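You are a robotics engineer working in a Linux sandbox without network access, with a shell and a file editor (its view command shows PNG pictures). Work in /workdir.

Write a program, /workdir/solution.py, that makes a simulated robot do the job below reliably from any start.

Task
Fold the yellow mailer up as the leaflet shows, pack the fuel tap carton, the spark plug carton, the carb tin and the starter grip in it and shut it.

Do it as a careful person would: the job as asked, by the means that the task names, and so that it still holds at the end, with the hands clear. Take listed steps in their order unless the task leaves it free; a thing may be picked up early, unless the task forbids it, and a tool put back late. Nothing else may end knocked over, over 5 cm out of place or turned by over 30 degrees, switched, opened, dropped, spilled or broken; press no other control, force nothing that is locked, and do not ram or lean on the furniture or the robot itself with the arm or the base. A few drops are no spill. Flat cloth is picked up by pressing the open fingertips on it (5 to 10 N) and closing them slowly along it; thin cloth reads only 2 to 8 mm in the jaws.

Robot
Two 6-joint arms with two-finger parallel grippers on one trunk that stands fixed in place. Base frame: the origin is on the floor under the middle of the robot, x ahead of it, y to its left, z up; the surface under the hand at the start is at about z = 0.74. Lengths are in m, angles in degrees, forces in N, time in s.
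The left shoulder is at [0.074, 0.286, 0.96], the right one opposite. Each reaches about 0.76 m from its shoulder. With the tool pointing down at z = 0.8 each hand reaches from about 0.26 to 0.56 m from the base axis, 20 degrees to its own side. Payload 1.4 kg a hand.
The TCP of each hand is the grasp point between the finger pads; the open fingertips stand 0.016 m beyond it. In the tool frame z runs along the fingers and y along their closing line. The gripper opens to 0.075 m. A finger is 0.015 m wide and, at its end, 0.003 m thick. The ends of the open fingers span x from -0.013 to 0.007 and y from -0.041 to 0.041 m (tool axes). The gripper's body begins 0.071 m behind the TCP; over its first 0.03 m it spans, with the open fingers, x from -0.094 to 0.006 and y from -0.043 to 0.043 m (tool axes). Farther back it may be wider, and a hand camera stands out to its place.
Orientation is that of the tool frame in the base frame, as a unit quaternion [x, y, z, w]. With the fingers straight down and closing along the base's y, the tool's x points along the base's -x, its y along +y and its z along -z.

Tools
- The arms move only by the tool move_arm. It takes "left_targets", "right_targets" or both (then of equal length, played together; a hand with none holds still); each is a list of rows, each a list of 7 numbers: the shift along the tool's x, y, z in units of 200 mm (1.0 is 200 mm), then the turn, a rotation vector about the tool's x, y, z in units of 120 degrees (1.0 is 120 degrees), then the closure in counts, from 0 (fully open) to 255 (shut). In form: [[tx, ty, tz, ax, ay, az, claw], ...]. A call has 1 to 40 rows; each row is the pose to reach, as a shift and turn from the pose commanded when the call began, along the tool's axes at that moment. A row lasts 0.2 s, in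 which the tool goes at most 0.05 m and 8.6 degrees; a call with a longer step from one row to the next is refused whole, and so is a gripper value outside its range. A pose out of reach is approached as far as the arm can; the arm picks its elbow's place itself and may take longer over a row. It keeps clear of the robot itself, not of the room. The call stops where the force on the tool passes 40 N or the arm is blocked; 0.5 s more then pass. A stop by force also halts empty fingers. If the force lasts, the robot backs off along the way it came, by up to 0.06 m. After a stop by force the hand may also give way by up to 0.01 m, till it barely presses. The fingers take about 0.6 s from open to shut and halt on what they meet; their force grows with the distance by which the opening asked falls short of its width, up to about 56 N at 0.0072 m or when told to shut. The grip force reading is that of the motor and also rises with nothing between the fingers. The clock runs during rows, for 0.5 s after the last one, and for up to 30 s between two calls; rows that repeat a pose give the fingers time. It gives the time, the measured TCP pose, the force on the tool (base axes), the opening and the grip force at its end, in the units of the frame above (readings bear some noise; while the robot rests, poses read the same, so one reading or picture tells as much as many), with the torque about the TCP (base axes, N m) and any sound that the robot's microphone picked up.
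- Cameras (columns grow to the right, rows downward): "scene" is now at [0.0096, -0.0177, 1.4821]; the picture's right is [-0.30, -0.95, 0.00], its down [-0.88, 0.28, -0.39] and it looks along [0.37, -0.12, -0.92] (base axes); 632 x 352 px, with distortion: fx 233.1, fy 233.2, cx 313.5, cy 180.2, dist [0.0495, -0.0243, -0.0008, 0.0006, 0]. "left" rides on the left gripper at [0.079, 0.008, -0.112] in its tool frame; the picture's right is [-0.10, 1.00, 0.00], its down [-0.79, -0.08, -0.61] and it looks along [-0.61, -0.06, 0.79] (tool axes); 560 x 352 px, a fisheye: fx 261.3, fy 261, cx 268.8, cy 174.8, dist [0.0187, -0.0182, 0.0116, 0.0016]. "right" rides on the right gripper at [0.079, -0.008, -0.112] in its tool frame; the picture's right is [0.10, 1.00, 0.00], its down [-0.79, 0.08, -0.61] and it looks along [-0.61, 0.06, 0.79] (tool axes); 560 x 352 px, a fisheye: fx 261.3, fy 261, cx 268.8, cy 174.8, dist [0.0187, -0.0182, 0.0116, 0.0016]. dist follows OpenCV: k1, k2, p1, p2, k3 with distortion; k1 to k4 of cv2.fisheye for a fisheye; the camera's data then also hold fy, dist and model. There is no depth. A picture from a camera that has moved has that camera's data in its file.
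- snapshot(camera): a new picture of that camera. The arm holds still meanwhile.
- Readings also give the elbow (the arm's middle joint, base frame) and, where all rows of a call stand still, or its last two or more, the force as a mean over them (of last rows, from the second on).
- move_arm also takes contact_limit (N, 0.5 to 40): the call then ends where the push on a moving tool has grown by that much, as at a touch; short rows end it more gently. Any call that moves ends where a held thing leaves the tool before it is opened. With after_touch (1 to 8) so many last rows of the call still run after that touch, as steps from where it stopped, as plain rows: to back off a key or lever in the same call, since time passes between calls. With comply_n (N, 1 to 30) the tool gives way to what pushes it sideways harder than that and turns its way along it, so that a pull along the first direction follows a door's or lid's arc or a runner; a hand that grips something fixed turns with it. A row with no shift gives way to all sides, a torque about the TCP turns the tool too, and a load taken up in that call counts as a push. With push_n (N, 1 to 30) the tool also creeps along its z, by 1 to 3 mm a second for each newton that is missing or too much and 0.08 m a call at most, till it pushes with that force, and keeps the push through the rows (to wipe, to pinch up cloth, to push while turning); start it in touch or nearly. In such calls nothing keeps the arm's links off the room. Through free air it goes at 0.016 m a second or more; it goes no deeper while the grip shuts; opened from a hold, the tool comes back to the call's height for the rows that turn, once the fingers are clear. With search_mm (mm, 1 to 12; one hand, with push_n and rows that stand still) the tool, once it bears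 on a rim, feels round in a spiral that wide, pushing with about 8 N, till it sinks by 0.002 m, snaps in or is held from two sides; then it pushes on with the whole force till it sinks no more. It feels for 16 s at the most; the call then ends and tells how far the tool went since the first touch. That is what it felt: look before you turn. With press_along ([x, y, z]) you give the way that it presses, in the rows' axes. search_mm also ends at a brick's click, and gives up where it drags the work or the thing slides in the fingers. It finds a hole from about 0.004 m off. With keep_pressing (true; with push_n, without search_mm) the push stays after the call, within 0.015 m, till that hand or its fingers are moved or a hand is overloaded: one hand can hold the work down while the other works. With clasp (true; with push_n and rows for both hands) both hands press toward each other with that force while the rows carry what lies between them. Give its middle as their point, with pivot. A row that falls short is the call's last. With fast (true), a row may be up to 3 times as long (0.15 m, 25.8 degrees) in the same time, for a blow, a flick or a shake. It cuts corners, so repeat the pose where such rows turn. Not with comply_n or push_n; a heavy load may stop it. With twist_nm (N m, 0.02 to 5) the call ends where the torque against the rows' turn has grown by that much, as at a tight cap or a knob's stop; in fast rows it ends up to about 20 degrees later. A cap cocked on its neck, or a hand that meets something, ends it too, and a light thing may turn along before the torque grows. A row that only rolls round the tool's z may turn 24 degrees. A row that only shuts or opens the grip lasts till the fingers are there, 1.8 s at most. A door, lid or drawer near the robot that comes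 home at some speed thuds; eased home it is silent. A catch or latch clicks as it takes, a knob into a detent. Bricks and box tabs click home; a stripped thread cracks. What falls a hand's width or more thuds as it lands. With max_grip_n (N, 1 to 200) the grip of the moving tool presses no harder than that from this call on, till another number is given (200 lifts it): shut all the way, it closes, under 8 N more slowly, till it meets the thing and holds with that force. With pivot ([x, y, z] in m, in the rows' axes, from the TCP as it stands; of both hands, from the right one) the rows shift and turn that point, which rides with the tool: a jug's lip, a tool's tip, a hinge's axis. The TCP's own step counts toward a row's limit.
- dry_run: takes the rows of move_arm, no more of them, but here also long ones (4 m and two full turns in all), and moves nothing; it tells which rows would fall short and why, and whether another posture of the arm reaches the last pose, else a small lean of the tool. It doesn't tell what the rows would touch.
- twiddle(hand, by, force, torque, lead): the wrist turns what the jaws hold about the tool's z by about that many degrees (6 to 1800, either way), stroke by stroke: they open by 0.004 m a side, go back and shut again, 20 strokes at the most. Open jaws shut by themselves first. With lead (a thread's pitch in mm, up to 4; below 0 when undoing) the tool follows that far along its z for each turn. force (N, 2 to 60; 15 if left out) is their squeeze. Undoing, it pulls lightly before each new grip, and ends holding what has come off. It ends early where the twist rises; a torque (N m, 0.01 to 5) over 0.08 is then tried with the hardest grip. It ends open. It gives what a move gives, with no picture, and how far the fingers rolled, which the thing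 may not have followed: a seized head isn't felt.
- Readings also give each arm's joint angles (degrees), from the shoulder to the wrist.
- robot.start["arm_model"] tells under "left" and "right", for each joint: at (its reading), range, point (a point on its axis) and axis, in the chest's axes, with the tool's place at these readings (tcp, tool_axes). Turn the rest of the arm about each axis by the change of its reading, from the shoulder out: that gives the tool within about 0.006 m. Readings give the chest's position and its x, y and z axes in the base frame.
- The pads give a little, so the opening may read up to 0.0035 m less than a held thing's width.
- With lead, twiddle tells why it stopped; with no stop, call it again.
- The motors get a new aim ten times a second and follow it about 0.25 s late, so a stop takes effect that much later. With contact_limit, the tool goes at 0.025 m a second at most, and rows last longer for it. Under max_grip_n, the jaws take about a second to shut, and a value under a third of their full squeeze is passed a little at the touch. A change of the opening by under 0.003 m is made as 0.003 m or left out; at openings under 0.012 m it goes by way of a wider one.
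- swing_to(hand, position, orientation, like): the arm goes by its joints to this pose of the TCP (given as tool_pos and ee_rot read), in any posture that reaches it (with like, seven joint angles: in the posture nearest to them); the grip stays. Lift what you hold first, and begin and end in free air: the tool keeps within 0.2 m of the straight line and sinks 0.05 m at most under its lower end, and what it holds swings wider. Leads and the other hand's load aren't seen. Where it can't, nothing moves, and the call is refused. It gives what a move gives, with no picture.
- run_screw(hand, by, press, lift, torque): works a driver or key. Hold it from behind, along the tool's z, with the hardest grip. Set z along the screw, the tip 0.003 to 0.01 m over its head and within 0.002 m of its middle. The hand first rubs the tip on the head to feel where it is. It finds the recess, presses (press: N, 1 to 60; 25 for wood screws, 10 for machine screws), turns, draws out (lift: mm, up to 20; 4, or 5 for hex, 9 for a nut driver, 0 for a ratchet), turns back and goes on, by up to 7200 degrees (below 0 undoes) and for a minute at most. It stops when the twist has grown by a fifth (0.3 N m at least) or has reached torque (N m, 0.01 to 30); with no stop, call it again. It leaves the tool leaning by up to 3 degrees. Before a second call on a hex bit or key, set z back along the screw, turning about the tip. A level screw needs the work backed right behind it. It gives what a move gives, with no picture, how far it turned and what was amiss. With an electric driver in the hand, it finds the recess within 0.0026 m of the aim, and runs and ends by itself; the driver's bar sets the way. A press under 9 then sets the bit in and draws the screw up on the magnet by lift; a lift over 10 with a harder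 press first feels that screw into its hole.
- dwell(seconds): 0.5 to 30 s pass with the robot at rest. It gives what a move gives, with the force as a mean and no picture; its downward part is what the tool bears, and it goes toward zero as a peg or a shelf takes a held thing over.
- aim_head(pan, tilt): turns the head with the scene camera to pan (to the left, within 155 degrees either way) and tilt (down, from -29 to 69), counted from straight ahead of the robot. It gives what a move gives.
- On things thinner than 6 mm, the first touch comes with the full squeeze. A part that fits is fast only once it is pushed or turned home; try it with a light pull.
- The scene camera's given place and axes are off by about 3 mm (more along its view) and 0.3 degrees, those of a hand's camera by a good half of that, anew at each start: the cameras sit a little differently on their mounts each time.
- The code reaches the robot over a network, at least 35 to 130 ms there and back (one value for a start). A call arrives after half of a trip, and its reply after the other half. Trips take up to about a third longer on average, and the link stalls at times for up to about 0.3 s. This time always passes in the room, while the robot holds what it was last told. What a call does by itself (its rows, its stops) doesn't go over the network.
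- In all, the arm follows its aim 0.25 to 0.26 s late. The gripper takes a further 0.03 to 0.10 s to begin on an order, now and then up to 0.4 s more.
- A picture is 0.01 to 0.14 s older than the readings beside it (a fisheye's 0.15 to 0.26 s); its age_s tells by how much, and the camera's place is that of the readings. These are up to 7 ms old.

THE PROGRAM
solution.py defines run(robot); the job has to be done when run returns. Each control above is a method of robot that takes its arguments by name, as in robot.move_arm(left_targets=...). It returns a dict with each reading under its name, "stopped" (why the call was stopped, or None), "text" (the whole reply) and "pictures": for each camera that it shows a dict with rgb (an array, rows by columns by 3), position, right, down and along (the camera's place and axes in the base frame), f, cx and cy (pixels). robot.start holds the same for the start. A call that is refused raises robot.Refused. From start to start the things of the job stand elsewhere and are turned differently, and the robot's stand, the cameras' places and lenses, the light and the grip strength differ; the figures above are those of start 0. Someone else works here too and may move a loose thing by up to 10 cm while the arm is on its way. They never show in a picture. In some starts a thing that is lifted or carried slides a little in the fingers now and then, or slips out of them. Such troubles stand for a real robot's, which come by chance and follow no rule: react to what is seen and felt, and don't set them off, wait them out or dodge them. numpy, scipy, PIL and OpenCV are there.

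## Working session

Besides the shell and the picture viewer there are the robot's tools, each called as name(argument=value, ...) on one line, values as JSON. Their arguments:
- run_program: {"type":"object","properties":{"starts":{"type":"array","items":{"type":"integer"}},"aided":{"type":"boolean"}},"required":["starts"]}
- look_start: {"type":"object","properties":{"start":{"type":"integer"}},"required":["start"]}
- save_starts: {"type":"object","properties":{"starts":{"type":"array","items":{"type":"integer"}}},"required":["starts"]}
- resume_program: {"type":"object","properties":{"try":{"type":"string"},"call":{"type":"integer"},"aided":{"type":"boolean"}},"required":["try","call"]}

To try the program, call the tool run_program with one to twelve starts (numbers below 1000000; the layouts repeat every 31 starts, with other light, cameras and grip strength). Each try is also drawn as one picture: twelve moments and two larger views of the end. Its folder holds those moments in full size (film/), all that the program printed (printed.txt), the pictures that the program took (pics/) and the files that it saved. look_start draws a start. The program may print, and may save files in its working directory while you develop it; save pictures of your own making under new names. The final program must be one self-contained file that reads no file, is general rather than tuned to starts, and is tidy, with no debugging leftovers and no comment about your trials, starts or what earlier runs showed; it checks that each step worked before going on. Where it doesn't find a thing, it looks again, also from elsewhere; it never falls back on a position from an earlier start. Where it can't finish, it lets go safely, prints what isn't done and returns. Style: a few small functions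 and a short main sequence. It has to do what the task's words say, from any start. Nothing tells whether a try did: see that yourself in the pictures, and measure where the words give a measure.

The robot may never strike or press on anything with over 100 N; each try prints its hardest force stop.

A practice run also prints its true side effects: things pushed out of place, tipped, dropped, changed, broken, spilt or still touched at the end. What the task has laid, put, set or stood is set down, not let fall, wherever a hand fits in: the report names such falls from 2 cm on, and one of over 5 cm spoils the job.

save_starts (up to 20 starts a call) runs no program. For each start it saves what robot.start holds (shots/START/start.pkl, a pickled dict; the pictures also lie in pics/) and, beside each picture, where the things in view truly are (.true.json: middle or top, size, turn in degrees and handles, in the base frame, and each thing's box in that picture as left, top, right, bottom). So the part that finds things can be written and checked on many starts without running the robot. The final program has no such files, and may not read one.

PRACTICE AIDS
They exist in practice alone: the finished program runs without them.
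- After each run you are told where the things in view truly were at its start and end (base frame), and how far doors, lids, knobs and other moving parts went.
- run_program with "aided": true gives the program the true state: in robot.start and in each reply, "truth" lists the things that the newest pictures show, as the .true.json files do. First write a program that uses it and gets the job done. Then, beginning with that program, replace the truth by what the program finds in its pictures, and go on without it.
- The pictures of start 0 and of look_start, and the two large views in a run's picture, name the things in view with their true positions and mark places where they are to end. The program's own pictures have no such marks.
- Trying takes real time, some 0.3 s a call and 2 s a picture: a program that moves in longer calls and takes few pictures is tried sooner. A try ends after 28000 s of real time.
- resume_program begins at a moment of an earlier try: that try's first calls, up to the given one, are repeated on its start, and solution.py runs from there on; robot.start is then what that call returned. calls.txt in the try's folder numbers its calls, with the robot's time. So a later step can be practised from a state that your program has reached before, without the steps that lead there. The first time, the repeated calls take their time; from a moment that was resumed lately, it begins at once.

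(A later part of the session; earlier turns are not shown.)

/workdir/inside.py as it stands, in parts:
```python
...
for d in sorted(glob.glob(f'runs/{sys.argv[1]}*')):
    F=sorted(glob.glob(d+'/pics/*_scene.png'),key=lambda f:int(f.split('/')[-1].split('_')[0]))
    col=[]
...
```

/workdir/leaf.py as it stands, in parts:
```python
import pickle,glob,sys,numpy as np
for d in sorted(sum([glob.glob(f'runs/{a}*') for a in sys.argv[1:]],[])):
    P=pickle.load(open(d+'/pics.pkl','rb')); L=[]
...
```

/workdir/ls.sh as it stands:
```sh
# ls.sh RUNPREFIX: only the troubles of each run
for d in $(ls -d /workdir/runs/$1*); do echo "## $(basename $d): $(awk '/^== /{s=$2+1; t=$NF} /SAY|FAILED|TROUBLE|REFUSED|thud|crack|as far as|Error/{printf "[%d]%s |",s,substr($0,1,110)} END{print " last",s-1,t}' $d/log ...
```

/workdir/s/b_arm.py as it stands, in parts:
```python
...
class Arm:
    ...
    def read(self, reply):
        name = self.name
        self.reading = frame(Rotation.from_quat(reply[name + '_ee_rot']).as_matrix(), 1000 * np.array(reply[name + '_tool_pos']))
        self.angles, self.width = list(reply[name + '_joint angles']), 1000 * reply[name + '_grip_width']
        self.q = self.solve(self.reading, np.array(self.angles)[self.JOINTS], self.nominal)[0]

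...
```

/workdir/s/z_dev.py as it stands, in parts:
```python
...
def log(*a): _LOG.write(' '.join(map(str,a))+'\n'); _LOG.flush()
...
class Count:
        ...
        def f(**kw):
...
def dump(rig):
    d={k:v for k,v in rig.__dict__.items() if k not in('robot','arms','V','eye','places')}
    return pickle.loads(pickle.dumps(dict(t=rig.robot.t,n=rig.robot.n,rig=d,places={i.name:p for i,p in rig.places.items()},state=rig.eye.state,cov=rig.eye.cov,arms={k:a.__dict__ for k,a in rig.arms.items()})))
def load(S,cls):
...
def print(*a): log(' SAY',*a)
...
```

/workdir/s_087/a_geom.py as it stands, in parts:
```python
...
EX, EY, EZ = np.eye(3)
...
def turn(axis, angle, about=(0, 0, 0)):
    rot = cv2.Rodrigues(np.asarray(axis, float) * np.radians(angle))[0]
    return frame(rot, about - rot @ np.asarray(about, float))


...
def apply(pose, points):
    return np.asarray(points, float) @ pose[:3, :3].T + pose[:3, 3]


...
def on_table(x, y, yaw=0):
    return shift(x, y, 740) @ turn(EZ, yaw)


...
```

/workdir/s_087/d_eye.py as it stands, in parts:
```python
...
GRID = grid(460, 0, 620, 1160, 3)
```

run_program(starts=[86,62,79,66,87,63,65,67], aided=true)

```text
start 86: the program ran to its end; ended at 1251 s after 609 calls; force stops 0; side effects: none; picture: runs/088_start86/film.png
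truly, at the start (base frame, m): yellow mailer middle [0.288, -0.054, 0.741], turned -78.0 degrees; fuel tap carton middle [0.296, -0.425, 0.751], turned -106.0 degrees; yellow mailer inside top [0.292, -0.053, 0.743], turned -78.0 degrees; spark plug carton middle [0.269, 0.253, 0.751], turned -153.0 degrees; carb tin middle [0.379, -0.378, 0.749], turned -65.0 degrees; starter grip middle [0.528, 0.183, 0.749], turned -21.0 degrees; yellow mailer left outer wall middle [0.259, 0.083, 0.741], turned to 0.0 degrees (shut 90.0, open 0.0); yellow mailer left wall top middle [0.252, 0.117, 0.741], turned to 0.0 degrees (shut 90.0, open 0.0); yellow mailer left back ear middle [0.355, 0.098, 0.741], turned to 0.0 degrees (shut 90.0, open 0.0); yellow mailer left front ear middle [0.166, 0.058, 0.741], turned to -0.0 degrees (shut 90.0, open 0.0); yellow mailer left inner wall middle [0.245, 0.151, 0.741], turned to 0.0 degrees (shut 90.0, open 0.0); yellow mailer back wall middle [0.384, -0.034, 0.741], turned to -0.0 degrees (shut 90.0, open 0.0); yellow mailer right wall top middle [0.323, -0.225, 0.741], turned to 0.0 degrees (shut 90.0, open 0.0); yellow mailer front wall middle [0.192, -0.074, 0.741], turned to 0.0 degrees (shut 90.0, open 0.0); yellow mailer right inner wall middle [0.33, -0.259, 0.741], turned to 0.0 degrees (shut 90.0, open 0.0); yellow mailer right outer wall middle [0.316, -0.191, 0.741], turned to 0.0 degrees (shut 90.0, open 0.0)
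truly, at the end (base frame, m): yellow mailer left wall top middle [0.413, 0.124, 0.805], turned to 81.4 degrees (shut 90.0, open 0.0); yellow mailer right wall top middle [0.412, -0.087, 0.805], turned to 84.2 degrees (shut 90.0, open 0.0); yellow mailer left outer wall middle [0.413, 0.127, 0.773], turned to 89.6 degrees (shut 90.0, open 0.0); yellow mailer left lid wing middle [0.413, 0.113, 0.779], turned to 96.6 degrees (shut 90.0, open 0.0); yellow mailer right outer wall middle [0.412, -0.09, 0.773], turned to 89.6 degrees (shut 90.0, open 0.0); yellow mailer right lid wing middle [0.412, -0.075, 0.779], turned to 98.9 degrees (shut 90.0, open 0.0); yellow mailer left inner wall middle [0.413, 0.12, 0.774], turned to 97.9 degrees (shut 90.0, open 0.0); yellow mailer right inner wall middle [0.412, -0.083, 0.774], turned to 95.1 degrees (shut 90.0, open 0.0); yellow mailer lid middle [0.413, 0.018, 0.802], turned to 91.0 degrees (shut 90.0, open 0.0); yellow mailer back wall middle [0.479, 0.018, 0.773], turned to 91.0 degrees (shut 90.0, open 0.0); yellow mailer front wall middle [0.346, 0.019, 0.773], turned to 89.3 degrees (shut 90.0, open 0.0); mailer leaflet middle [0.622, -0.444, 0.873], turned -98.0 degrees
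truly, parts that move: yellow mailer left outer wall turns from 90 (shut) to 0 (open) degrees: 0 at the start, -7.2 to 90.5 on the way, 89.6 at the end; yellow mailer left wall top turns from 90 (shut) to 0 (open) degrees: 0 at the start, -0.2 to 99.1 on the way, 81.4 at the end; yellow mailer left back ear turns from 90 (shut) to 0 (open) degrees: 0 at the start, -30.1 to 159.1 on the way, 89.6 at the end; yellow mailer left front ear turns from 90 (shut) to 0 (open) degrees: -0 at the start, -0 to 168 on the way, 89.6 at the end; yellow mailer left inner wall turns from 90 (shut) to 0 (open) degrees: 0 at the start, 0 to 110.8 on the way, 97.9 at the end; yellow mailer back wall turns from 90 (shut) to 0 (open) degrees: -0 at the start, -3.8 to 148.3 on the way, 91 at the end; yellow mailer right wall top turns from 90 (shut) to 0 (open) degrees: 0 at the start, -0.8 to 99.1 on the way, 84.2 at the end; yellow mailer front wall turns from 90 (shut) to 0 (open) degrees: 0 at the start, 0 to 92.1 on the way, 89.3 at the end

start 62: the program ran to its end; ended at 1272 s after 623 calls; force stops 0; side effects: none; picture: runs/088_start62/film.png
truly, at the start (base frame, m): yellow mailer middle [0.275, -0.074, 0.741], turned -75.0 degrees; fuel tap carton middle [0.272, -0.419, 0.751], turned -132.0 degrees; yellow mailer inside top [0.279, -0.073, 0.743], turned -75.0 degrees; spark plug carton middle [0.213, 0.213, 0.751], turned -33.0 degrees; carb tin middle [0.365, -0.356, 0.749], turned -113.0 degrees; starter grip middle [0.441, 0.219, 0.749], turned 50.0 degrees; yellow mailer left outer wall middle [0.239, 0.062, 0.741], turned to 0.0 degrees (shut 90.0, open 0.0); yellow mailer right wall top middle [0.319, -0.243, 0.741], turned to 0.0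 degrees (shut 90.0, open 0.0); yellow mailer right inner wall middle [0.328, -0.276, 0.741], turned to 0.0 degrees (shut 90.0, open 0.0); yellow mailer right outer wall middle [0.31, -0.209, 0.741], turned to 0.0 degrees (shut 90.0, open 0.0); yellow mailer left wall top middle [0.23, 0.095, 0.741], turned to 0.0 degrees (shut 90.0, open 0.0); yellow mailer left back ear middle [0.334, 0.081, 0.741], turned to 0.0 degrees (shut 90.0, open 0.0); yellow mailer left inner wall middle [0.222, 0.129, 0.741], turned to 0.0 degrees (shut 90.0, open 0.0); yellow mailer right front ear middle [0.215, -0.229, 0.741], turned to -0.0 degrees (shut 90.0, open 0.0); yellow mailer left front ear middle [0.147, 0.032, 0.741], turned to -0.0 degrees (shut 90.0, open 0.0); yellow mailer right back ear middle [0.403, -0.18, 0.741], turned to 0.0 degrees (shut 90.0, open 0.0)
truly, at the end (base frame, m): yellow mailer left wall top middle [0.412, 0.133, 0.805], turned to 82.4 degrees (shut 90.0, open 0.0); yellow mailer right wall top middle [0.409, -0.077, 0.805], turned to 84.0 degrees (shut 90.0, open 0.0); yellow mailer left outer wall middle [0.412, 0.136, 0.773], turned to 89.6 degrees (shut 90.0, open 0.0); yellow mailer left lid wing middle [0.412, 0.122, 0.779], turned to 97.9 degrees (shut 90.0, open 0.0); yellow mailer left inner wall middle [0.412, 0.129, 0.774], turned to 96.9 degrees (shut 90.0, open 0.0); yellow mailer right outer wall middle [0.409, -0.081, 0.773], turned to 89.6 degrees (shut 90.0, open 0.0); yellow mailer right lid wing middle [0.409, -0.066, 0.779], turned to 97.2 degrees (shut 90.0, open 0.0); yellow mailer right inner wall middle [0.409, -0.073, 0.774], turned to 95.3 degrees (shut 90.0, open 0.0); yellow mailer lid middle [0.411, 0.028, 0.802],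 turned to 91.0 degrees (shut 90.0, open 0.0); yellow mailer back wall middle [0.477, 0.027, 0.773], turned to 91.0 degrees (shut 90.0, open 0.0); yellow mailer front wall middle [0.344, 0.029, 0.773], turned to 89.3 degrees (shut 90.0, open 0.0); mailer leaflet middle [0.64, -0.425, 0.873], turned -91.0 degrees
truly, parts that move: yellow mailer left outer wall turns from 90 (shut) to 0 (open) degrees: 0 at the start, -7.1 to 90.5 on the way, 89.6 at the end; yellow mailer right wall top turns from 90 (shut) to 0 (open) degrees: 0 at the start, -0.7 to 98.7 on the way, 84 at the end; yellow mailer right inner wall turns from 90 (shut) to 0 (open) degrees: 0 at the start, 0 to 110.5 on the way, 95.3 at the end; yellow mailer right outer wall turns from 90 (shut) to 0 (open) degrees: 0 at the start, -0.1 to 90.8 on the way, 89.6 at the end; yellow mailer left wall top turns from 90 (shut) to 0 (open) degrees: 0 at the start, -0.2 to 99.3 on the way, 82.4 at the end; yellow mailer left back ear turns from 90 (shut) to 0 (open) degrees: 0 at the start, -27.9 to 155.2 on the way, 89.6 at the end; yellow mailer left inner wall turns from 90 (shut) to 0 (open) degrees: 0 at the start, 0 to 109.3 on the way, 96.9 at the end; yellow mailer right front ear turns from 90 (shut) to 0 (open) degrees: -0 at the start, -0 to 171.7 on the way, 89.6 at the end

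start 79: the program ran to its end; ended at 1248 s after 612 calls; force stops 0; side effects: none; picture: runs/088_start79/film.png
truly, at the start (base frame, m): yellow mailer middle [0.398, -0.045, 0.741], turned -33.0 degrees; fuel tap carton middle [0.285, -0.479, 0.751], turned 13.0 degrees; yellow mailer inside top [0.4, -0.042, 0.743], turned -33.0 degrees; spark plug carton middle [0.24, 0.227, 0.751], turned -35.0 degrees; carb tin middle [0.336, -0.315, 0.749], turned 36.0 degrees; starter grip middle [0.243, 0.322, 0.749], turned 179.0 degrees; yellow mailer front wall middle [0.345, -0.128, 0.741], turned to 0.0 degrees (shut 90.0, open 0.0); yellow mailer right front ear middle [0.459, -0.2, 0.741], turned to -0.0 degrees (shut 90.0, open 0.0); yellow mailer left wall top middle [0.251, 0.049, 0.741], turned to 0.0 degrees (shut 90.0, open 0.0); yellow mailer left inner wall middle [0.223, 0.068, 0.741], turned to 0.0 degrees (shut 90.0, open 0.0); yellow mailer left outer wall middle [0.281, 0.031, 0.741], turned to 0.0 degrees (shut 90.0, open 0.0); yellow mailer left back ear middle [0.337, 0.109, 0.741], turned to 0.0 degrees (shut 90.0, open 0.0); yellow mailer left front ear middle [0.233, -0.054, 0.741], turned to -0.0 degrees (shut 90.0, open 0.0); yellow mailer left lid wing middle [0.403, 0.185, 0.741], turned to 0.0 degrees (shut 90.0, open 0.0); yellow mailer right outer wall middle [0.516, -0.121, 0.741], turned to 0.0 degrees (shut 90.0, open 0.0); yellow mailer right wall top middle [0.545, -0.14, 0.741], turned to 0.0 degrees (shut 90.0, open 0.0)
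truly, at the end (base frame, m): yellow mailer right wall top middle [0.419, -0.099, 0.805], turned to 83.5 degrees (shut 90.0, open 0.0); yellow mailer left wall top middle [0.425, 0.111, 0.805], turned to 80.6 degrees (shut 90.0, open 0.0); yellow mailer right outer wall middle [0.419, -0.103, 0.773], turned to 89.6 degrees (shut 90.0, open 0.0); yellow mailer right lid wing middle [0.42, -0.088, 0.779], turned to 97.7 degrees (shut 90.0, open 0.0); yellow mailer right inner wall middle [0.42, -0.096, 0.774], turned to 95.8 degrees (shut 90.0, open 0.0); yellow mailer left outer wall middle [0.425, 0.114, 0.773], turned to 89.6 degrees (shut 90.0, open 0.0); yellow mailer left lid wing middle [0.425, 0.1, 0.779], turned to 96.0 degrees (shut 90.0, open 0.0); yellow mailer left inner wall middle [0.425, 0.107, 0.775], turned to 98.6 degrees (shut 90.0, open 0.0); yellow mailer lid middle [0.423, 0.006, 0.802], turned to 91.1 degrees (shut 90.0, open 0.0); yellow mailer back wall middle [0.488, 0.004, 0.773], turned to 90.9 degrees (shut 90.0, open 0.0); yellow mailer front wall middle [0.355, 0.008, 0.773], turned to 89.4 degrees (shut 90.0, open 0.0); mailer leaflet middle [0.65, -0.43, 0.873], turned -84.0 degrees
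truly, parts that move: yellow mailer front wall turns from 90 (shut) to 0 (open) degrees: 0 at the start, 0 to 92 on the way, 89.4 at the end; yellow mailer right front ear turns from 90 (shut) to 0 (open) degrees: -0 at the start, -0 to 172 on the way, 89.7 at the end; yellow mailer left wall top turns from 90 (shut) to 0 (open) degrees: 0 at the start, -0.2 to 99.3 on the way, 80.6 at the end; yellow mailer left inner wall turns from 90 (shut) to 0 (open) degrees: 0 at the start, 0 to 112.8 on the way, 98.6 at the end; yellow mailer left outer wall turns from 90 (shut) to 0 (open) degrees: 0 at the start, -7 to 90.4 on the way, 89.6 at the end; yellow mailer left back ear turns from 90 (shut) to 0 (open) degrees: 0 at the start, -25 to 153.2 on the way, 89.6 at the end; yellow mailer left front ear turns from 90 (shut) to 0 (open) degrees: -0 at the start, -0 to 170.1 on the way, 89.6 at the end; yellow mailer left lid wing turns from 90 (shut) to 0 (open) degrees: 0 at the start, -7.7 to 166.7 on the way, 96 at the end

start 66: the program ran to its end; ended at 1313 s after 656 calls; force stops 0; side effects: none; picture: runs/088_start66/film.png
truly, at the start (base frame, m): yellow mailer middle [0.318, -0.091, 0.741], turned -76.0 degrees; fuel tap carton middle [0.435, -0.378, 0.751], turned 57.0 degrees; yellow mailer inside top [0.321, -0.09, 0.743], turned -76.0 degrees; spark plug carton middle [0.305, 0.307, 0.751], turned 161.0 degrees; carb tin middle [0.197, -0.365, 0.749], turned 14.0 degrees; starter grip middle [0.457, 0.168, 0.749], turned 105.0 degrees; yellow mailer left outer wall middle [0.285, 0.045, 0.741], turned to 0.0 degrees (shut 90.0, open 0.0); yellow mailer left wall top middle [0.276, 0.079, 0.741], turned to 0.0 degrees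 (shut 90.0, open 0.0); yellow mailer left inner wall middle [0.268, 0.113, 0.741], turned to 0.0 degrees (shut 90.0, open 0.0); yellow mailer left front ear middle [0.192, 0.018, 0.741], turned to -0.0 degrees (shut 90.0, open 0.0); yellow mailer right wall top middle [0.359, -0.261, 0.741], turned to 0.0 degrees (shut 90.0, open 0.0); yellow mailer right inner wall middle [0.367, -0.294, 0.741], turned to 0.0 degrees (shut 90.0, open 0.0); yellow mailer right outer wall middle [0.351, -0.227, 0.741], turned to 0.0 degrees (shut 90.0, open 0.0); yellow mailer left back ear middle [0.38, 0.063, 0.741], turned to 0.0 degrees (shut 90.0, open 0.0); yellow mailer right back ear middle [0.443, -0.199, 0.741], turned to 0.0 degrees (shut 90.0, open 0.0); yellow mailer right front ear middle [0.255, -0.245, 0.741], turned to -0.0 degrees (shut 90.0, open 0.0)
truly, at the end (base frame, m): yellow mailer left wall top middle [0.41, 0.153, 0.805], turned to 82.8 degrees (shut 90.0, open 0.0); yellow mailer right wall top middle [0.418, -0.057, 0.805], turned to 83.9 degrees (shut 90.0, open 0.0); yellow mailer left outer wall middle [0.41, 0.156, 0.773], turned to 89.6 degrees (shut 90.0, open 0.0); yellow mailer left lid wing middle [0.41, 0.142, 0.779], turned to 96.3 degrees (shut 90.0, open 0.0); yellow mailer right outer wall middle [0.418, -0.06, 0.773], turned to 89.6 degrees (shut 90.0, open 0.0); yellow mailer right lid wing middle [0.417, -0.046, 0.779], turned to 98.5 degrees (shut 90.0, open 0.0); yellow mailer left inner wall middle [0.41, 0.149, 0.774], turned to 96.5 degrees (shut 90.0, open 0.0); yellow mailer right inner wall middle [0.417, -0.053, 0.774], turned to 95.4 degrees (shut 90.0, open 0.0); yellow mailer lid middle [0.414, 0.048, 0.802], turned to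 91.0 degrees (shut 90.0, open 0.0); yellow mailer back wall middle [0.48, 0.05, 0.773], turned to 91.0 degrees (shut 90.0, open 0.0); yellow mailer front wall middle [0.347, 0.046, 0.773], turned to 89.3 degrees (shut 90.0, open 0.0); mailer leaflet middle [0.641, -0.417, 0.873], turned -93.0 degrees
truly, parts that move: yellow mailer left outer wall turns from 90 (shut) to 0 (open) degrees: 0 at the start, -7.5 to 90.5 on the way, 89.6 at the end; yellow mailer left wall top turns from 90 (shut) to 0 (open) degrees: 0 at the start, -0.2 to 99.2 on the way, 82.8 at the end; yellow mailer left inner wall turns from 90 (shut) to 0 (open) degrees: 0 at the start, 0 to 108.1 on the way, 96.5 at the end; yellow mailer left front ear turns from 90 (shut) to 0 (open) degrees: -0 at the start, -0 to 170.8 on the way, 89.6 at the end; yellow mailer right wall top turns from 90 (shut) to 0 (open) degrees: 0 at the start, -0.7 to 99.1 on the way, 83.9 at the end; yellow mailer right inner wall turns from 90 (shut) to 0 (open) degrees: 0 at the start, 0 to 111.2 on the way, 95.4 at the end; yellow mailer right outer wall turns from 90 (shut) to 0 (open) degrees: 0 at the start, 0 to 90.8 on the way, 89.6 at the end; yellow mailer left back ear turns from 90 (shut) to 0 (open) degrees: 0 at the start, -26.2 to 153.3 on the way, 89.6 at the end

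start 87: the program ran to its end; ended at 1305 s after 646 calls; force stops 0; side effects: none; picture: runs/088_start87/film.png
truly, at the start (base frame, m): yellow mailer middle [0.376, 0.031, 0.741], turned -78.0 degrees; fuel tap carton middle [0.23, -0.135, 0.751], turned -94.0 degrees; yellow mailer inside top [0.38, 0.032, 0.743], turned -78.0 degrees; spark plug carton middle [0.241, 0.339, 0.751], turned 129.0 degrees; carb tin middle [0.359, -0.288, 0.749], turned -43.0 degrees; starter grip middle [0.462, 0.272, 0.749], turned -67.0 degrees; yellow mailer front wall middle [0.28, 0.01, 0.741], turned to 0.0 degrees (shut 90.0, open 0.0); yellow mailer right front ear middle [0.31, -0.121, 0.741], turned to -0.0 degrees (shut 90.0, open 0.0); yellow mailer right outer wall middle [0.406, -0.106, 0.741], turned to 0.0 degrees (shut 90.0, open 0.0); yellow mailer left front ear middle [0.252, 0.142, 0.741], turned to -0.0 degrees (shut 90.0, open 0.0); yellow mailer left outer wall middle [0.346, 0.168, 0.741], turned to 0.0 degrees (shut 90.0, open 0.0); yellow mailer left wall top middle [0.338, 0.202, 0.741], turned to 0.0 degrees (shut 90.0, open 0.0); yellow mailer right wall top middle [0.413, -0.14, 0.741], turned to 0.0 degrees (shut 90.0, open 0.0); yellow mailer left inner wall middle [0.331, 0.235, 0.741], turned to 0.0 degrees (shut 90.0, open 0.0); yellow mailer right inner wall middle [0.421, -0.173, 0.741], turned to 0.0 degrees (shut 90.0, open 0.0); yellow mailer left back ear middle [0.441, 0.184, 0.741], turned to 0.0 degrees (shut 90.0, open 0.0)
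truly, at the end (base frame, m): yellow mailer left wall top middle [0.413, 0.176, 0.805], turned to 81.8 degrees (shut 90.0, open 0.0); yellow mailer right wall top middle [0.42, -0.034, 0.805], turned to 83.1 degrees (shut 90.0, open 0.0); yellow mailer left outer wall middle [0.413, 0.18, 0.773], turned to 89.6 degrees (shut 90.0, open 0.0); yellow mailer left lid wing middle [0.413, 0.166, 0.779], turned to 94.5 degrees (shut 90.0, open 0.0); yellow mailer right lid wing middle [0.419, -0.024, 0.779], turned to 94.8 degrees (shut 90.0, open 0.0); yellow mailer right outer wall middle [0.42, -0.037, 0.773], turned to 89.6 degrees (shut 90.0, open 0.0); yellow mailer left inner wall middle [0.413, 0.173, 0.774], turned to 97.4 degrees (shut 90.0, open 0.0); yellow mailer right inner wall middle [0.42, -0.03, 0.774], turned to 96.2 degrees (shut 90.0, open 0.0); yellow mailer lid middle [0.417, 0.071, 0.802], turned to 91.0 degrees (shut 90.0, open 0.0); yellow mailer back wall middle [0.482, 0.073, 0.773], turned to 91.1 degrees (shut 90.0, open 0.0); yellow mailer front wall middle [0.349, 0.069, 0.773], turned to 89.3 degrees (shut 90.0, open 0.0); mailer leaflet middle [0.644, -0.356, 0.873], turned -102.0 degrees
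truly, parts that move: yellow mailer front wall turns from 90 (shut) to 0 (open) degrees: 0 at the start, 0 to 92.1 on the way, 89.3 at the end; yellow mailer right front ear turns from 90 (shut) to 0 (open) degrees: -0 at the start, -0 to 172 on the way, 89.6 at the end; yellow mailer right outer wall turns from 90 (shut) to 0 (open) degrees: 0 at the start, 0 to 90.8 on the way, 89.6 at the end; yellow mailer left front ear turns from 90 (shut) to 0 (open) degrees: -0 at the start, -0 to 171.5 on the way, 89.6 at the end; yellow mailer left outer wall turns from 90 (shut) to 0 (open) degrees: 0 at the start, -7 to 90.5 on the way, 89.6 at the end; yellow mailer left wall top turns from 90 (shut) to 0 (open) degrees: 0 at the start, -0.2 to 99.2 on the way, 81.8 at the end; yellow mailer right wall top turns from 90 (shut) to 0 (open) degrees: 0 at the start, -0.7 to 99 on the way, 83.1 at the end; yellow mailer left inner wall turns from 90 (shut) to 0 (open) degrees: 0 at the start, 0 to 109.1 on the way, 97.4 at the end

start 63: the program ran to its end; ended at 1352 s after 636 calls; force stops 0; side effects: none; picture: runs/088_start63/film.png
truly, at the start (base frame, m): yellow mailer middle [0.438, -0.121, 0.741], turned -61.0 degrees; fuel tap carton middle [0.428, -0.42, 0.751], turned 70.0 degrees; yellow mailer inside top [0.441, -0.119, 0.743], turned -61.0 degrees; spark plug carton middle [0.565, 0.249, 0.751], turned 67.0 degrees; carb tin middle [0.675, -0.349, 0.749], turned 90.0 degrees; starter grip middle [0.436, 0.194, 0.749], turned -48.0 degrees; yellow mailer front wall middle [0.352, -0.168, 0.741], turned to 0.0 degrees (shut 90.0, open 0.0); yellow mailer left front ear middle [0.288, -0.049, 0.741], turned to -0.0 degrees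 (shut 90.0, open 0.0); yellow mailer right front ear middle [0.417, -0.286, 0.741], turned to -0.0 degrees (shut 90.0, open 0.0); yellow mailer left outer wall middle [0.371, 0.002, 0.741], turned to 0.0 degrees (shut 90.0, open 0.0); yellow mailer left wall top middle [0.354, 0.033, 0.741], turned to 0.0 degrees (shut 90.0, open 0.0); yellow mailer left inner wall middle [0.338, 0.063, 0.741], turned to 0.0 degrees (shut 90.0, open 0.0); yellow mailer right outer wall middle [0.505, -0.244, 0.741], turned to 0.0 degrees (shut 90.0, open 0.0); yellow mailer back wall middle [0.524, -0.074, 0.741], turned to -0.0 degrees (shut 90.0, open 0.0); yellow mailer right wall top middle [0.521, -0.275, 0.741], turned to 0.0 degrees (shut 90.0, open 0.0); yellow mailer left back ear middle [0.458, 0.044, 0.741], turned to 0.0 degrees (shut 90.0, open 0.0)
truly, at the end (base frame, m): yellow mailer left wall top middle [0.411, 0.096, 0.805], turned to 80.8 degrees (shut 90.0, open 0.0); yellow mailer right wall top middle [0.421, -0.114, 0.805], turned to 83.1 degrees (shut 90.0, open 0.0); yellow mailer left outer wall middle [0.411, 0.099, 0.773], turned to 89.6 degrees (shut 90.0, open 0.0); yellow mailer left lid wing middle [0.411, 0.085, 0.779], turned to 97.9 degrees (shut 90.0, open 0.0); yellow mailer left inner wall middle [0.411, 0.092, 0.775], turned to 98.5 degrees (shut 90.0, open 0.0); yellow mailer right outer wall middle [0.421, -0.117, 0.773], turned to 89.6 degrees (shut 90.0, open 0.0); yellow mailer right lid wing middle [0.42, -0.103, 0.779], turned to 96.1 degrees (shut 90.0, open 0.0); yellow mailer right inner wall middle [0.42, -0.11, 0.774], turned to 96.2 degrees (shut 90.0, open 0.0); yellow mailer lid middle [0.416, -0.009, 0.802], turned to 91.0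 degrees (shut 90.0, open 0.0); yellow mailer back wall middle [0.482, -0.006, 0.773], turned to 91.1 degrees (shut 90.0, open 0.0); yellow mailer front wall middle [0.349, -0.012, 0.773], turned to 89.3 degrees (shut 90.0, open 0.0)
truly, parts that move: yellow mailer front wall turns from 90 (shut) to 0 (open) degrees: 0 at the start, -0.1 to 92 on the way, 89.3 at the end; yellow mailer left front ear turns from 90 (shut) to 0 (open) degrees: -0 at the start, -0 to 168.1 on the way, 89.6 at the end; yellow mailer right front ear turns from 90 (shut) to 0 (open) degrees: -0 at the start, -0 to 171.9 on the way, 89.6 at the end; yellow mailer left outer wall turns from 90 (shut) to 0 (open) degrees: 0 at the start, -7.2 to 90.5 on the way, 89.6 at the end; yellow mailer left wall top turns from 90 (shut) to 0 (open) degrees: 0 at the start, -0.2 to 99.3 on the way, 80.8 at the end; yellow mailer left inner wall turns from 90 (shut) to 0 (open) degrees: 0 at the start, 0 to 111.4 on the way, 98.5 at the end; yellow mailer right outer wall turns from 90 (shut) to 0 (open) degrees: 0 at the start, 0 to 90.8 on the way, 89.6 at the end; yellow mailer back wall turns from 90 (shut) to 0 (open) degrees: -0 at the start, -3.6 to 146.3 on the way, 91.1 at the end

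start 65: the program ran to its end; ended at 1288 s after 650 calls; force stops 0; side effects: none; picture: runs/088_start65/film.png
truly, at the start (base frame, m): yellow mailer middle [0.414, 0.027, 0.741], turned -107.0 degrees; fuel tap carton middle [0.448, -0.223, 0.751], turned -123.0 degrees; yellow mailer inside top [0.418, 0.025, 0.743], turned -107.0 degrees; spark plug carton middle [0.263, 0.239, 0.751], turned 169.0 degrees; carb tin middle [0.449, -0.455, 0.749], turned -157.0 degrees; starter grip middle [0.363, 0.335, 0.749], turned 174.0 degrees; yellow mailer left front ear middle [0.36, 0.183, 0.741], turned to -0.0 degrees (shut 90.0, open 0.0); yellow mailer front wall middle [0.32, 0.055, 0.741], turned to 0.0 degrees (shut 90.0, open 0.0); yellow mailer left outer wall middle [0.454, 0.161, 0.741], turned to 0.0 degrees (shut 90.0, open 0.0); yellow mailer left wall top middle [0.464, 0.194, 0.741], turned to 0.0 degrees (shut 90.0, open 0.0); yellow mailer left inner wall middle [0.474, 0.227, 0.741], turned to 0.0 degrees (shut 90.0, open 0.0); yellow mailer right front ear middle [0.282, -0.075, 0.741], turned to -0.0 degrees (shut 90.0, open 0.0); yellow mailer left back ear middle [0.545, 0.128, 0.741], turned to 0.0 degrees (shut 90.0, open 0.0); yellow mailer back wall middle [0.508, -0.001, 0.741], turned to -0.0 degrees (shut 90.0, open 0.0); yellow mailer right outer wall middle [0.374, -0.108, 0.741], turned to 0.0 degrees (shut 90.0, open 0.0); yellow mailer right wall top middle [0.364, -0.141, 0.741], turned to 0.0 degrees (shut 90.0, open 0.0)
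truly, at the end (base frame, m): yellow mailer right wall top middle [0.41, -0.108, 0.805], turned to 81.9 degrees (shut 90.0, open 0.0); yellow mailer left wall top middle [0.412, 0.102, 0.805], turned to 82.4 degrees (shut 90.0, open 0.0); yellow mailer right outer wall middle [0.41, -0.111, 0.773], turned to 89.6 degrees (shut 90.0, open 0.0); yellow mailer right lid wing middle [0.41, -0.098, 0.779], turned to 95.6 degrees (shut 90.0, open 0.0); yellow mailer right inner wall middle [0.41, -0.104, 0.774], turned to 97.4 degrees (shut 90.0, open 0.0); yellow mailer left outer wall middle [0.412, 0.106, 0.773], turned to 89.6 degrees (shut 90.0, open 0.0); yellow mailer left lid wing middle [0.411, 0.092, 0.779], turned to 95.8 degrees (shut 90.0, open 0.0); yellow mailer left inner wall middle [0.412, 0.098, 0.774], turned to 96.9 degrees (shut 90.0, open 0.0); yellow mailer lid middle [0.411, -0.003, 0.802], turned to 90.9 degrees (shut 90.0, open 0.0); yellow mailer back wall middle [0.477, -0.003, 0.773], turned to 91.1 degrees (shut 90.0, open 0.0); yellow mailer front wall middle [0.344, -0.002, 0.773], turned to 89.3 degrees (shut 90.0, open 0.0); mailer leaflet middle [0.738, -0.405, 0.873], turned -100.0 degrees
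truly, parts that move: yellow mailer left front ear turns from 90 (shut) to 0 (open) degrees: -0 at the start, -0 to 167.9 on the way, 89.6 at the end; yellow mailer front wall turns from 90 (shut) to 0 (open) degrees: 0 at the start, 0 to 92 on the way, 89.3 at the end; yellow mailer left outer wall turns from 90 (shut) to 0 (open) degrees: 0 at the start, -7.7 to 90.4 on the way, 89.6 at the end; yellow mailer left wall top turns from 90 (shut) to 0 (open) degrees: 0 at the start, -0.2 to 99.4 on the way, 82.4 at the end; yellow mailer left inner wall turns from 90 (shut) to 0 (open) degrees: 0 at the start, 0 to 109.2 on the way, 96.9 at the end; yellow mailer right front ear turns from 90 (shut) to 0 (open) degrees: -0 at the start, -0 to 172 on the way, 89.6 at the end; yellow mailer left back ear turns from 90 (shut) to 0 (open) degrees: 0 at the start, -23.4 to 153 on the way, 89.6 at the end; yellow mailer back wall turns from 90 (shut) to 0 (open) degrees: -0 at the start, -2 to 145.5 on the way, 91.1 at the end

start 67: the program ran to its end; ended at 1262 s after 625 calls; force stops 0; side effects: none; picture: runs/088_start67/film.png
truly, at the start (base frame, m): yellow mailer middle [0.297, 0.094, 0.741], turned -101.0 degrees; fuel tap carton middle [0.252, -0.302, 0.751], turned 158.0 degrees; yellow mailer inside top [0.301, 0.094, 0.743], turned -101.0 degrees; spark plug carton middle [0.359, 0.439, 0.751], turned -131.0 degrees; carb tin middle [0.369, -0.169, 0.749], turned -179.0 degrees; starter grip middle [0.533, 0.257, 0.749], turned 24.0 degrees; yellow mailer right outer wall middle [0.27, -0.043, 0.741], turned to 0.0 degrees (shut 90.0, open 0.0); yellow mailer right wall top middle [0.264, -0.077, 0.741], turned to 0.0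 degrees (shut 90.0, open 0.0); yellow mailer right inner wall middle [0.257, -0.111, 0.741], turned to 0.0 degrees (shut 90.0, open 0.0); yellow mailer right front ear middle [0.176, -0.02, 0.741], turned to -0.0 degrees (shut 90.0, open 0.0); yellow mailer right back ear middle [0.366, -0.056, 0.741], turned to 0.0 degrees (shut 90.0, open 0.0); yellow mailer left outer wall middle [0.323, 0.232, 0.741], turned to 0.0 degrees (shut 90.0, open 0.0); yellow mailer front wall middle [0.201, 0.113, 0.741], turned to 0.0 degrees (shut 90.0, open 0.0); yellow mailer left front ear middle [0.227, 0.245, 0.741], turned to -0.0 degrees (shut 90.0, open 0.0); yellow mailer back wall middle [0.393, 0.076, 0.741], turned to -0.0 degrees (shut 90.0, open 0.0); yellow mailer left wall top middle [0.33, 0.266, 0.741], turned to 0.0 degrees (shut 90.0, open 0.0)
truly, at the end (base frame, m): yellow mailer left wall top middle [0.401, 0.1, 0.805], turned to 82.3 degrees (shut 90.0, open 0.0); yellow mailer right wall top middle [0.413, -0.11, 0.805], turned to 83.9 degrees (shut 90.0, open 0.0); yellow mailer left outer wall middle [0.401, 0.103, 0.773], turned to 89.6 degrees (shut 90.0, open 0.0); yellow mailer left lid wing middle [0.401, 0.09, 0.779], turned to 94.8 degrees (shut 90.0, open 0.0); yellow mailer left inner wall middle [0.401, 0.096, 0.774], turned to 97.0 degrees (shut 90.0, open 0.0); yellow mailer right lid wing middle [0.412, -0.1, 0.779], turned to 94.5 degrees (shut 90.0, open 0.0); yellow mailer right outer wall middle [0.413, -0.114, 0.773], turned to 89.6 degrees (shut 90.0, open 0.0); yellow mailer right inner wall middle [0.413, -0.106, 0.774], turned to 95.4 degrees (shut 90.0, open 0.0); yellow mailer lid middle [0.407, -0.005, 0.802], turned to 90.9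 degrees (shut 90.0, open 0.0); yellow mailer back wall middle [0.473, -0.001, 0.773], turned to 91.1 degrees (shut 90.0, open 0.0); yellow mailer front wall middle [0.34, -0.009, 0.773], turned to 89.3 degrees (shut 90.0, open 0.0); mailer leaflet middle [0.759, -0.238, 0.873], turned -90.0 degrees
truly, parts that move: yellow mailer right outer wall turns from 90 (shut) to 0 (open) degrees: 0 at the start, 0 to 90.8 on the way, 89.6 at the end; yellow mailer right wall top turns from 90 (shut) to 0 (open) degrees: 0 at the start, -0.7 to 99.1 on the way, 83.9 at the end; yellow mailer right inner wall turns from 90 (shut) to 0 (open) degrees: 0 at the start, 0 to 111.7 on the way, 95.4 at the end; yellow mailer right front ear turns from 90 (shut) to 0 (open) degrees: -0 at the start, -0 to 172 on the way, 89.6 at the end; yellow mailer right back ear turns from 90 (shut) to 0 (open) degrees: 0 at the start, -20.6 to 152.3 on the way, 89.6 at the end; yellow mailer left outer wall turns from 90 (shut) to 0 (open) degrees: 0 at the start, -6.1 to 90.5 on the way, 89.6 at the end; yellow mailer front wall turns from 90 (shut) to 0 (open) degrees: 0 at the start, 0 to 92.1 on the way, 89.3 at the end; yellow mailer left front ear turns from 90 (shut) to 0 (open) degrees: -0 at the start, -0 to 170.5 on the way, 89.6 at the end
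```

```bash
cd /workdir && sh ls.sh 088; cat > leafmove.py <<'E'
"leafmove.py RUN..: overlay of the leaflet early (red) and late (cyan) in the scene camera"
import glob,sys,cv2,numpy as np
tiles=[]
for d in sum([sorted(glob.glob(f'runs/{a}*')) for a in sys.argv[1:]],[]):
    F=sorted(glob.glob(d+'/pics/*_scene.png'),key=lambda f:int(f.split('/')[-1].split('_')[0]))
    def white(fs):
        im=np.max([cv2.imread(f)[...,0] for f in fs],axis=0); return im[60:200,340:560]
    a,b=white(F[2:12]),white(F[-4:-1])
    t=cv2.resize(np.dstack([b,b,a]),None,fx=1.5,fy=1.5,interpolation=cv2.INTER_CUBIC); cv2.putText(t,d[5:],(4,14),0,0.45,(0,255,0),1); tiles.append(t)
n=4; tiles+=[0*tiles[0]]*(-len(tiles)%n)
cv2.imwrite('v/a.png',np.vstack([np.hstack(tiles[i:i+n]) for i in range(0,len(tiles),n)]))
E
python3 leafmove.py 084_start0 084_start17 084_start4 085_start55 088_start62 088_start79 088_start66 088_start86; grep -h -B1 probe runs/088_start{86,62}/log.txt | grep spot | tr '\n' ';' | cut -c1-1500; echo; cat runs/088*/log.txt | grep ' probe ' | grep -v == | sort | uniq -c
```

```text
## 088_start62:  last 23 t1272
## 088_start63:  last 23 t1352
## 088_start65:  last 23 t1288
## 088_start66: [2] SAY the ear has not curled up | last 23 t1313
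## 088_start67:  last 23 t1262
## 088_start79:  last 23 t1248
## 088_start86:  last 23 t1251
## 088_start87:  last 23 t1306
 spot 513 fuel  0.61 [438 -27 87] err[9 5 -3]; spot 515 fuel  0.74 [438 -13 87] err[-5 6 -3]; spot 517 carb  0.38 [375 -29 0] err[-1 -11 65]; spot 519 carb  0.60 [376 -26 0] err[-4 -9 65]; spot 521 start 0.67 [436 55 87] err[3 3 -3]; spot 523 start 0.62 [438 62 90] err[-4 4 0]; spot 525 spark 0.82 [390 39 -90] err[-10 0 0]; spot 527 spark 0.73 [391 53 -90] err[3 -2 0]; spot 527 fuel  0.60 [434 -11 87] err[1 3 -3]; spot 529 fuel  0.76 [436 -2 87] err[-9 5 -3]; spot 531 carb  0.37 [372 -18 0] err[3 -9 -67]; spot 533 carb  0.64 [375 -15 0] err[0 -8 -67]; spot 535 start 0.66 [435 63 87] err[3 2 -2]; spot 537 start 0.62 [437 71 90] err[-4 4 1]; spot 539 spark 0.79 [390 51 90] err[9 1 0]; spot 541 spark 0.73 [391 61 90] err[-1 2 0];

      8  probe carb tin -1 True
      8  probe carb tin 1 True
      8  probe fuel tap carton -1 True
      8  probe fuel tap carton 1 True
      8  probe spark plug carton -1 True
      8  probe spark plug carton 1 True
      8  probe starter grip -1 True
      8  probe starter grip 1 True
```

View /workdir/v/a.png

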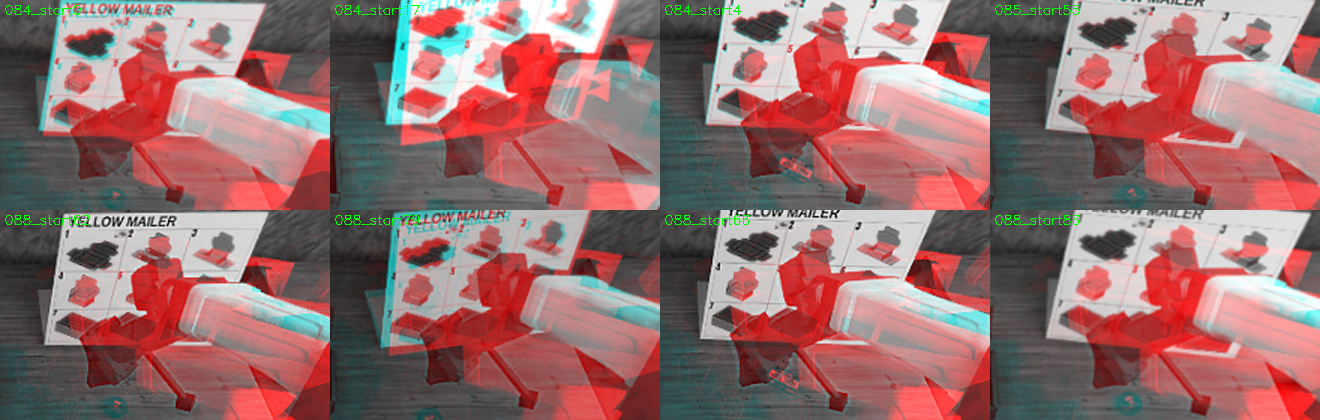

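```bash
cd /workdir && cat > leaftrack.py <<'E'
"leaftrack.py RUN..: shift (px) of the leaflet's left part in each scene picture"
import glob,sys,cv2,numpy as np
for d in sum([sorted(glob.glob(f'runs/{a}*')) for a in sys.argv[1:]],[]):
    F=sorted(glob.glob(d+'/pics/*_scene.png'),key=lambda f:int(f.split('/')[-1].split('_')[0]))[1:]
    I=[cv2.imread(f).astype(np.float32) for f in F]
    ref=np.median(I[1:10],axis=0).astype(np.float32)
    lg=np.log(ref+4); w=(lg[...,2]-lg[...,0]<0.33)&(ref[...,1]>105); w[175:]=0; w[:,:250]=0
    n,lab,st,_=cv2.connectedComponentsWithStats(np.uint8(w)); k=1+st[1:,4].argmax(); x,y,ww,hh=st[k,:4]
    ys,xs=np.nonzero(lab==k); y0=max(y,12); x0=xs[ys<y0+30].min()
    T=ref[y0-3:y0+37,x0-6:x0+34,0]; out=[]; last=None
    for f,im in zip(F,I):
        S=im[y0-12:y0+46,x0-18:x0+46,0]; r=cv2.matchTemplate(cv2.resize(S,None,fx=3,fy=3),cv2.resize(T,None,fx=3,fy=3),cv2.TM_CCOEFF_NORMED); _,m,_,p=cv2.minMaxLoc(r)
        s=(round(p[0]/3-12,1),round(p[1]/3-9,1))
        if m>0.8:
            if last is None or np.hypot(s[0]-last[0],s[1]-last[1])>0.5: out.append(f"c{prev if last else ''}-{f.split('/')[-1].split('_')[0]}:{s}"); last=s
            prev=f.split('/')[-1].split('_')[0]
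    print(d[5:],(x0,y0),*out,'last',prev)
E
python3 leaftrack.py 084 085 087 088; grep -E "^==|near|edge" runs/088_start79/log.txt | cut -c1-60
```

```text
084_start0 (np.int64(377), np.int32(62)) c-005:(0.0, 0.0) c319-329:(-1.3, -3.0) last 634
084_start10 (np.int64(355), np.int32(34)) c-005:(0.0, 0.0) last 668
084_start11 (np.int64(356), np.int32(31)) c-004:(0.0, 0.0) last 634
084_start14 (np.int64(355), np.int32(43)) c-004:(0.0, 0.0) last 644
084_start16 (np.int64(416), np.int32(53)) c-005:(0.0, 0.0) c281-292:(-2.3, -4.7) c316-348:(-4.0, -6.7) last 569
084_start17 (np.int64(393), np.int32(41)) c-005:(0.0, 0.0) last 327
084_start18 (np.int64(352), np.int32(31)) c-005:(0.0, 0.0) last 616
084_start19 (np.int64(350), np.int32(15)) c-005:(0.0, 0.0) last 644
084_start2 (np.int64(395), np.int32(35)) c-005:(0.0, 0.0) last 596
084_start20 (np.int64(385), np.int32(38)) c-005:(0.0, 0.0) last 640
084_start4 (np.int64(381), np.int32(46)) c-005:(0.0, 0.0) c339-349:(-0.3, -1.0) last 605
084_start6 (np.int64(344), np.int32(45)) c-005:(0.0, 0.0) last 643
085_start52 (np.int64(395), np.int32(34)) c-004:(0.0, 0.0) last 572
085_start53 (np.int64(387), 12) c-005:(0.0, 0.0) last 617
085_start54 (np.int64(374), np.int32(21)) c-004:(0.0, 0.0) last 635
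085_start55 (np.int64(392), np.int32(49)) c-005:(0.0, 0.0) last 629
085_start56 (np.int64(366), np.int32(39)) c-005:(0.0, 0.0) last 609
085_start57 (np.int64(395), np.int32(38)) c-005:(0.0, 0.0) last 645
085_start58 (np.int64(327), np.int32(24)) c-005:(0.0, 0.0) last 625
085_start59 (np.int64(346), np.int32(31)) c-004:(0.0, 0.0) last 622
085_start60 (np.int64(381), np.int32(33)) c-004:(0.0, 0.0) last 604
085_start61 (np.int64(348), np.int32(34)) c-005:(0.0, 0.0) last 586
087_start1001 (np.int64(385), np.int32(15)) c-005:(0.0, 0.0) last 638
087_start1004 (np.int64(366), np.int32(33)) c-005:(0.0, 0.0) last 602
087_start1007 (np.int64(352), np.int32(17)) c-004:(0.0, 0.0) last 647
087_start1010 (np.int64(353), np.int32(33)) c-005:(0.0, 0.0) last 656
087_start1013 (np.int64(398), np.int32(27)) c-004:(0.0, 0.0) last 559
087_start1016 (np.int64(384), np.int32(59)) c-005:(0.0, 0.0) c311-321:(-0.3, -1.0) last 585
087_start1019 (np.int64(325), np.int32(40)) c-005:(0.0, 0.0) last 629
087_start1022 (np.int64(347), np.int32(46)) c-005:(0.0, 0.0) last 606
087_start1025 (np.int64(398), np.int32(29)) c-004:(0.0, 0.0) last 591
087_start1028 (np.int64(321), np.int32(38)) c-005:(0.0, 0.0) last 609
088_start62 (np.int64(378), np.int32(61)) c-005:(0.0, 0.0) last 635
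088_start63 (np.int64(371), 12) c-004:(0.0, 0.0) last 671
088_start65 (np.int64(378), 12) c-004:(0.0, 0.0) last 684
088_start66 (np.int64(377), np.int32(54)) c-005:(0.0, 0.0) last 669
088_start67 (np.int64(324), 12) c-005:(0.0, 0.0) last 660
088_start79 (np.int64(385), np.int32(51)) c-005:(0.0, 0.0) c306-316:(-3.7, -4.3) c340-372:(-4.0, -5.0) last 623
088_start86 (np.int64(392), np.int32(50)) c-005:(0.0, 0.0) last 621
088_start87 (np.int64(367), np.int32(42)) c-005:(0.0, 0.0) last 659
edge 188 work [418 10 0]
== 0 survey c55 t45
   near 90 [512 3 67]
   near 92 [524 3 67]
   near 93 [513 8 67]
== 1 make room c107 t114
== 2 crease the front wall c156 t248
== 3 crease the back wall c172 t291
== 4 raise the back wall c205 t362
== 5 stand the back wall upright c227 t438
== 6 fold in the left back ear c255 t511
== 7 fold in the left front ear c265 t540
   near 274 [259 125 -9]
   near 275 [32 108 -9]
== 8 fold in the right back ear c284 t594
== 9 fold in the right front ear c294 t623
== 10 raise the right wall c308 t652
   near 308 [257 155 -26]
   near 309 [184 157 -26]
   near 311 [187 157 -26]
   near 312 [248 125 -20]
== 11 roll the right wall in c344 t716
== 12 raise the left wall c375 t786
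== 13 roll the left wall in c409 t854
== 14 pack the fuel tap carton c444 t904
== 15 pack the carb tin c467 t936
== 16 pack the starter grip c490 t967
== 17 pack the spark plug carton c513 t1000
== 18 probe c536 t1019
   near 536 [221 152 -14]
   near 537 [121 304 -12]
== 19 fold the tuck flap c547 t1054
== 20 crease the wings c558 t1084
== 21 fold in the left wing c574 t1125
== 22 fold in the right wing c590 t1164
== 23 shut the lid c612 t1248
```

```bash
cd /workdir && cat > boards.py <<'E'
import sys,pickle,glob,os,json
src=''.join(open(f).read() for f in sorted(glob.glob('s/[a-y]*.py')))
exec(src)
from scipy.optimize import minimize
out={}
for d in sorted(glob.glob('runs/08[0458]_*/st.pkl')):
    k=int(d.split('start')[1].split('/')[0])%31
    S=pickle.load(open(d,'rb'))
    if not S or S[0]['stage']!=1: continue
    room=S[0]['rig']['room']; M=np.float32(room==0); cam=np.array([35,0,1482.])
    def poly(p):
        P=apply(on_table(*p)@turn(EY,26.8),[(0,210,0),(0,-210,0),(0,-210,297),(0,210,297)])
        return cam[:2]+(P[:,:2]-cam[:2])*((cam[2]-740)/(cam[2]-P[:,2]))[:,None]
    W=(GRID[...,0]<760)&(GRID[...,1]>-520)&(GRID[...,1]<150)
    best=None
    for x in range(480,760,6):
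        for y in range(-560,-180,10):
            for yaw in range(-20,21,4):
                m=np.zeros(M.shape,np.uint8); cv2.fillConvexPoly(m,np.int32(((poly((x,y,yaw))-GRID[0,0,:2])/3)[:,::-1]*16),1,shift=4)
                e=np.count_nonzero((m!=M)&W)
                if best is None or e<best[0]: best=e,(x,y,yaw)
    def cost(p):
        m=np.zeros(M.shape,np.uint8); cv2.fillConvexPoly(m,np.int32(((poly(p)-GRID[0,0,:2])/3)[:,::-1]*16),255,cv2.LINE_AA,shift=4); return (abs(m/255-M)*W).sum()
    r=minimize(cost,best[1],method='Nelder-Mead',options=dict(initial_simplex=np.array(best[1])+np.r_[[[0,0,0]],np.diag([6,10,3])]))
    out[k]=r.x.tolist(); B=on_table(*r.x)
    print(k,d[5:-7],'centre',apply(B,(96.5,0,0))[:2].round(),round(r.x[2]-90),'corner',apply(B,(0,210,0))[:2].round(),round(r.fun),flush=True)
json.dump(out,open('boards.json','w'))
E
timeout 560 python3 boards.py | awk '!s[$1]++' | sort -n
```

```text
0 084_start0 centre [ 647. -406.] -90 corner [ 550. -196.] 2387
1 080_start1 centre [ 835. -393.] -93 corner [ 749. -178.] 197
2 080_start2 centre [ 814. -483.] -95 corner [ 736. -266.] 1647
3 080_start3 centre [ 794. -548.] -134 corner [ 869. -330.] 1603
4 084_start4 centre [ 747. -414.] -91 corner [ 655. -202.] 2753
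5 080_start5 centre [ 841. -593.] -110 corner [ 822. -363.] 1975
6 084_start6 centre [ 819. -331.] -95 corner [ 739. -114.] 2143
7 080_start7 centre [ 659. -382.] -91 corner [ 565. -171.] 2687
8 080_start8 centre [ 766. -390.] -91 corner [ 674. -178.] 2642
9 080_start9 centre [ 694. -395.] -98 corner [ 628. -173.] 2071
10 080_start10 centre [ 776. -356.] -92 corner [ 688. -143.] 1682
11 080_start11 centre [ 766. -347.] -83 corner [ 643. -151.] 1843
12 080_start12 centre [ 841. -593.] -110 corner [ 822. -363.] 6
13 080_start13 centre [ 779. -206.] -105 corner [742.  22.] 3189
14 084_start14 centre [ 825. -342.] -85 corner [ 711. -141.] 1615
15 080_start15 centre [ 859. -320.] -81 corner [ 730. -127.] 273
16 084_start16 centre [ 798. -592.] -162 corner [ 967. -435.] 835
17 084_start17 centre [ 639. -432.] -80 corner [ 508. -242.] 2215
18 084_start18 centre [ 859. -290.] -70 corner [ 696. -126.] 1857
19 084_start19 centre [ 850. -487.] -107 corner [ 819. -258.] 1739
20 084_start20 centre [ 841. -593.] -110 corner [ 822. -363.] 1023
21 085_start52 centre [ 839. -455.] -73 corner [ 685. -283.] 1319
22 085_start53 centre [ 847. -394.] -75 corner [ 698. -217.] 1702
23 085_start54 centre [ 816. -417.] -86 corner [ 706. -214.] 327
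24 085_start55 centre [ 723. -450.] -95 corner [ 646. -232.] 2617
25 085_start56 centre [ 743. -380.] -100 corner [ 685. -156.] 2869
26 085_start57 centre [ 774. -426.] -76 corner [ 628. -247.] 1996
27 085_start58 centre [ 808. -297.] -104 corner [764. -70.] 3025
28 085_start59 centre [ 827. -206.] -100 corner [769.  18.] 764
29 085_start60 centre [ 846. -546.] -111 corner [ 832. -316.] 1587
30 085_start61 centre [ 796. -308.] -84 corner [ 677. -109.] 2313
```

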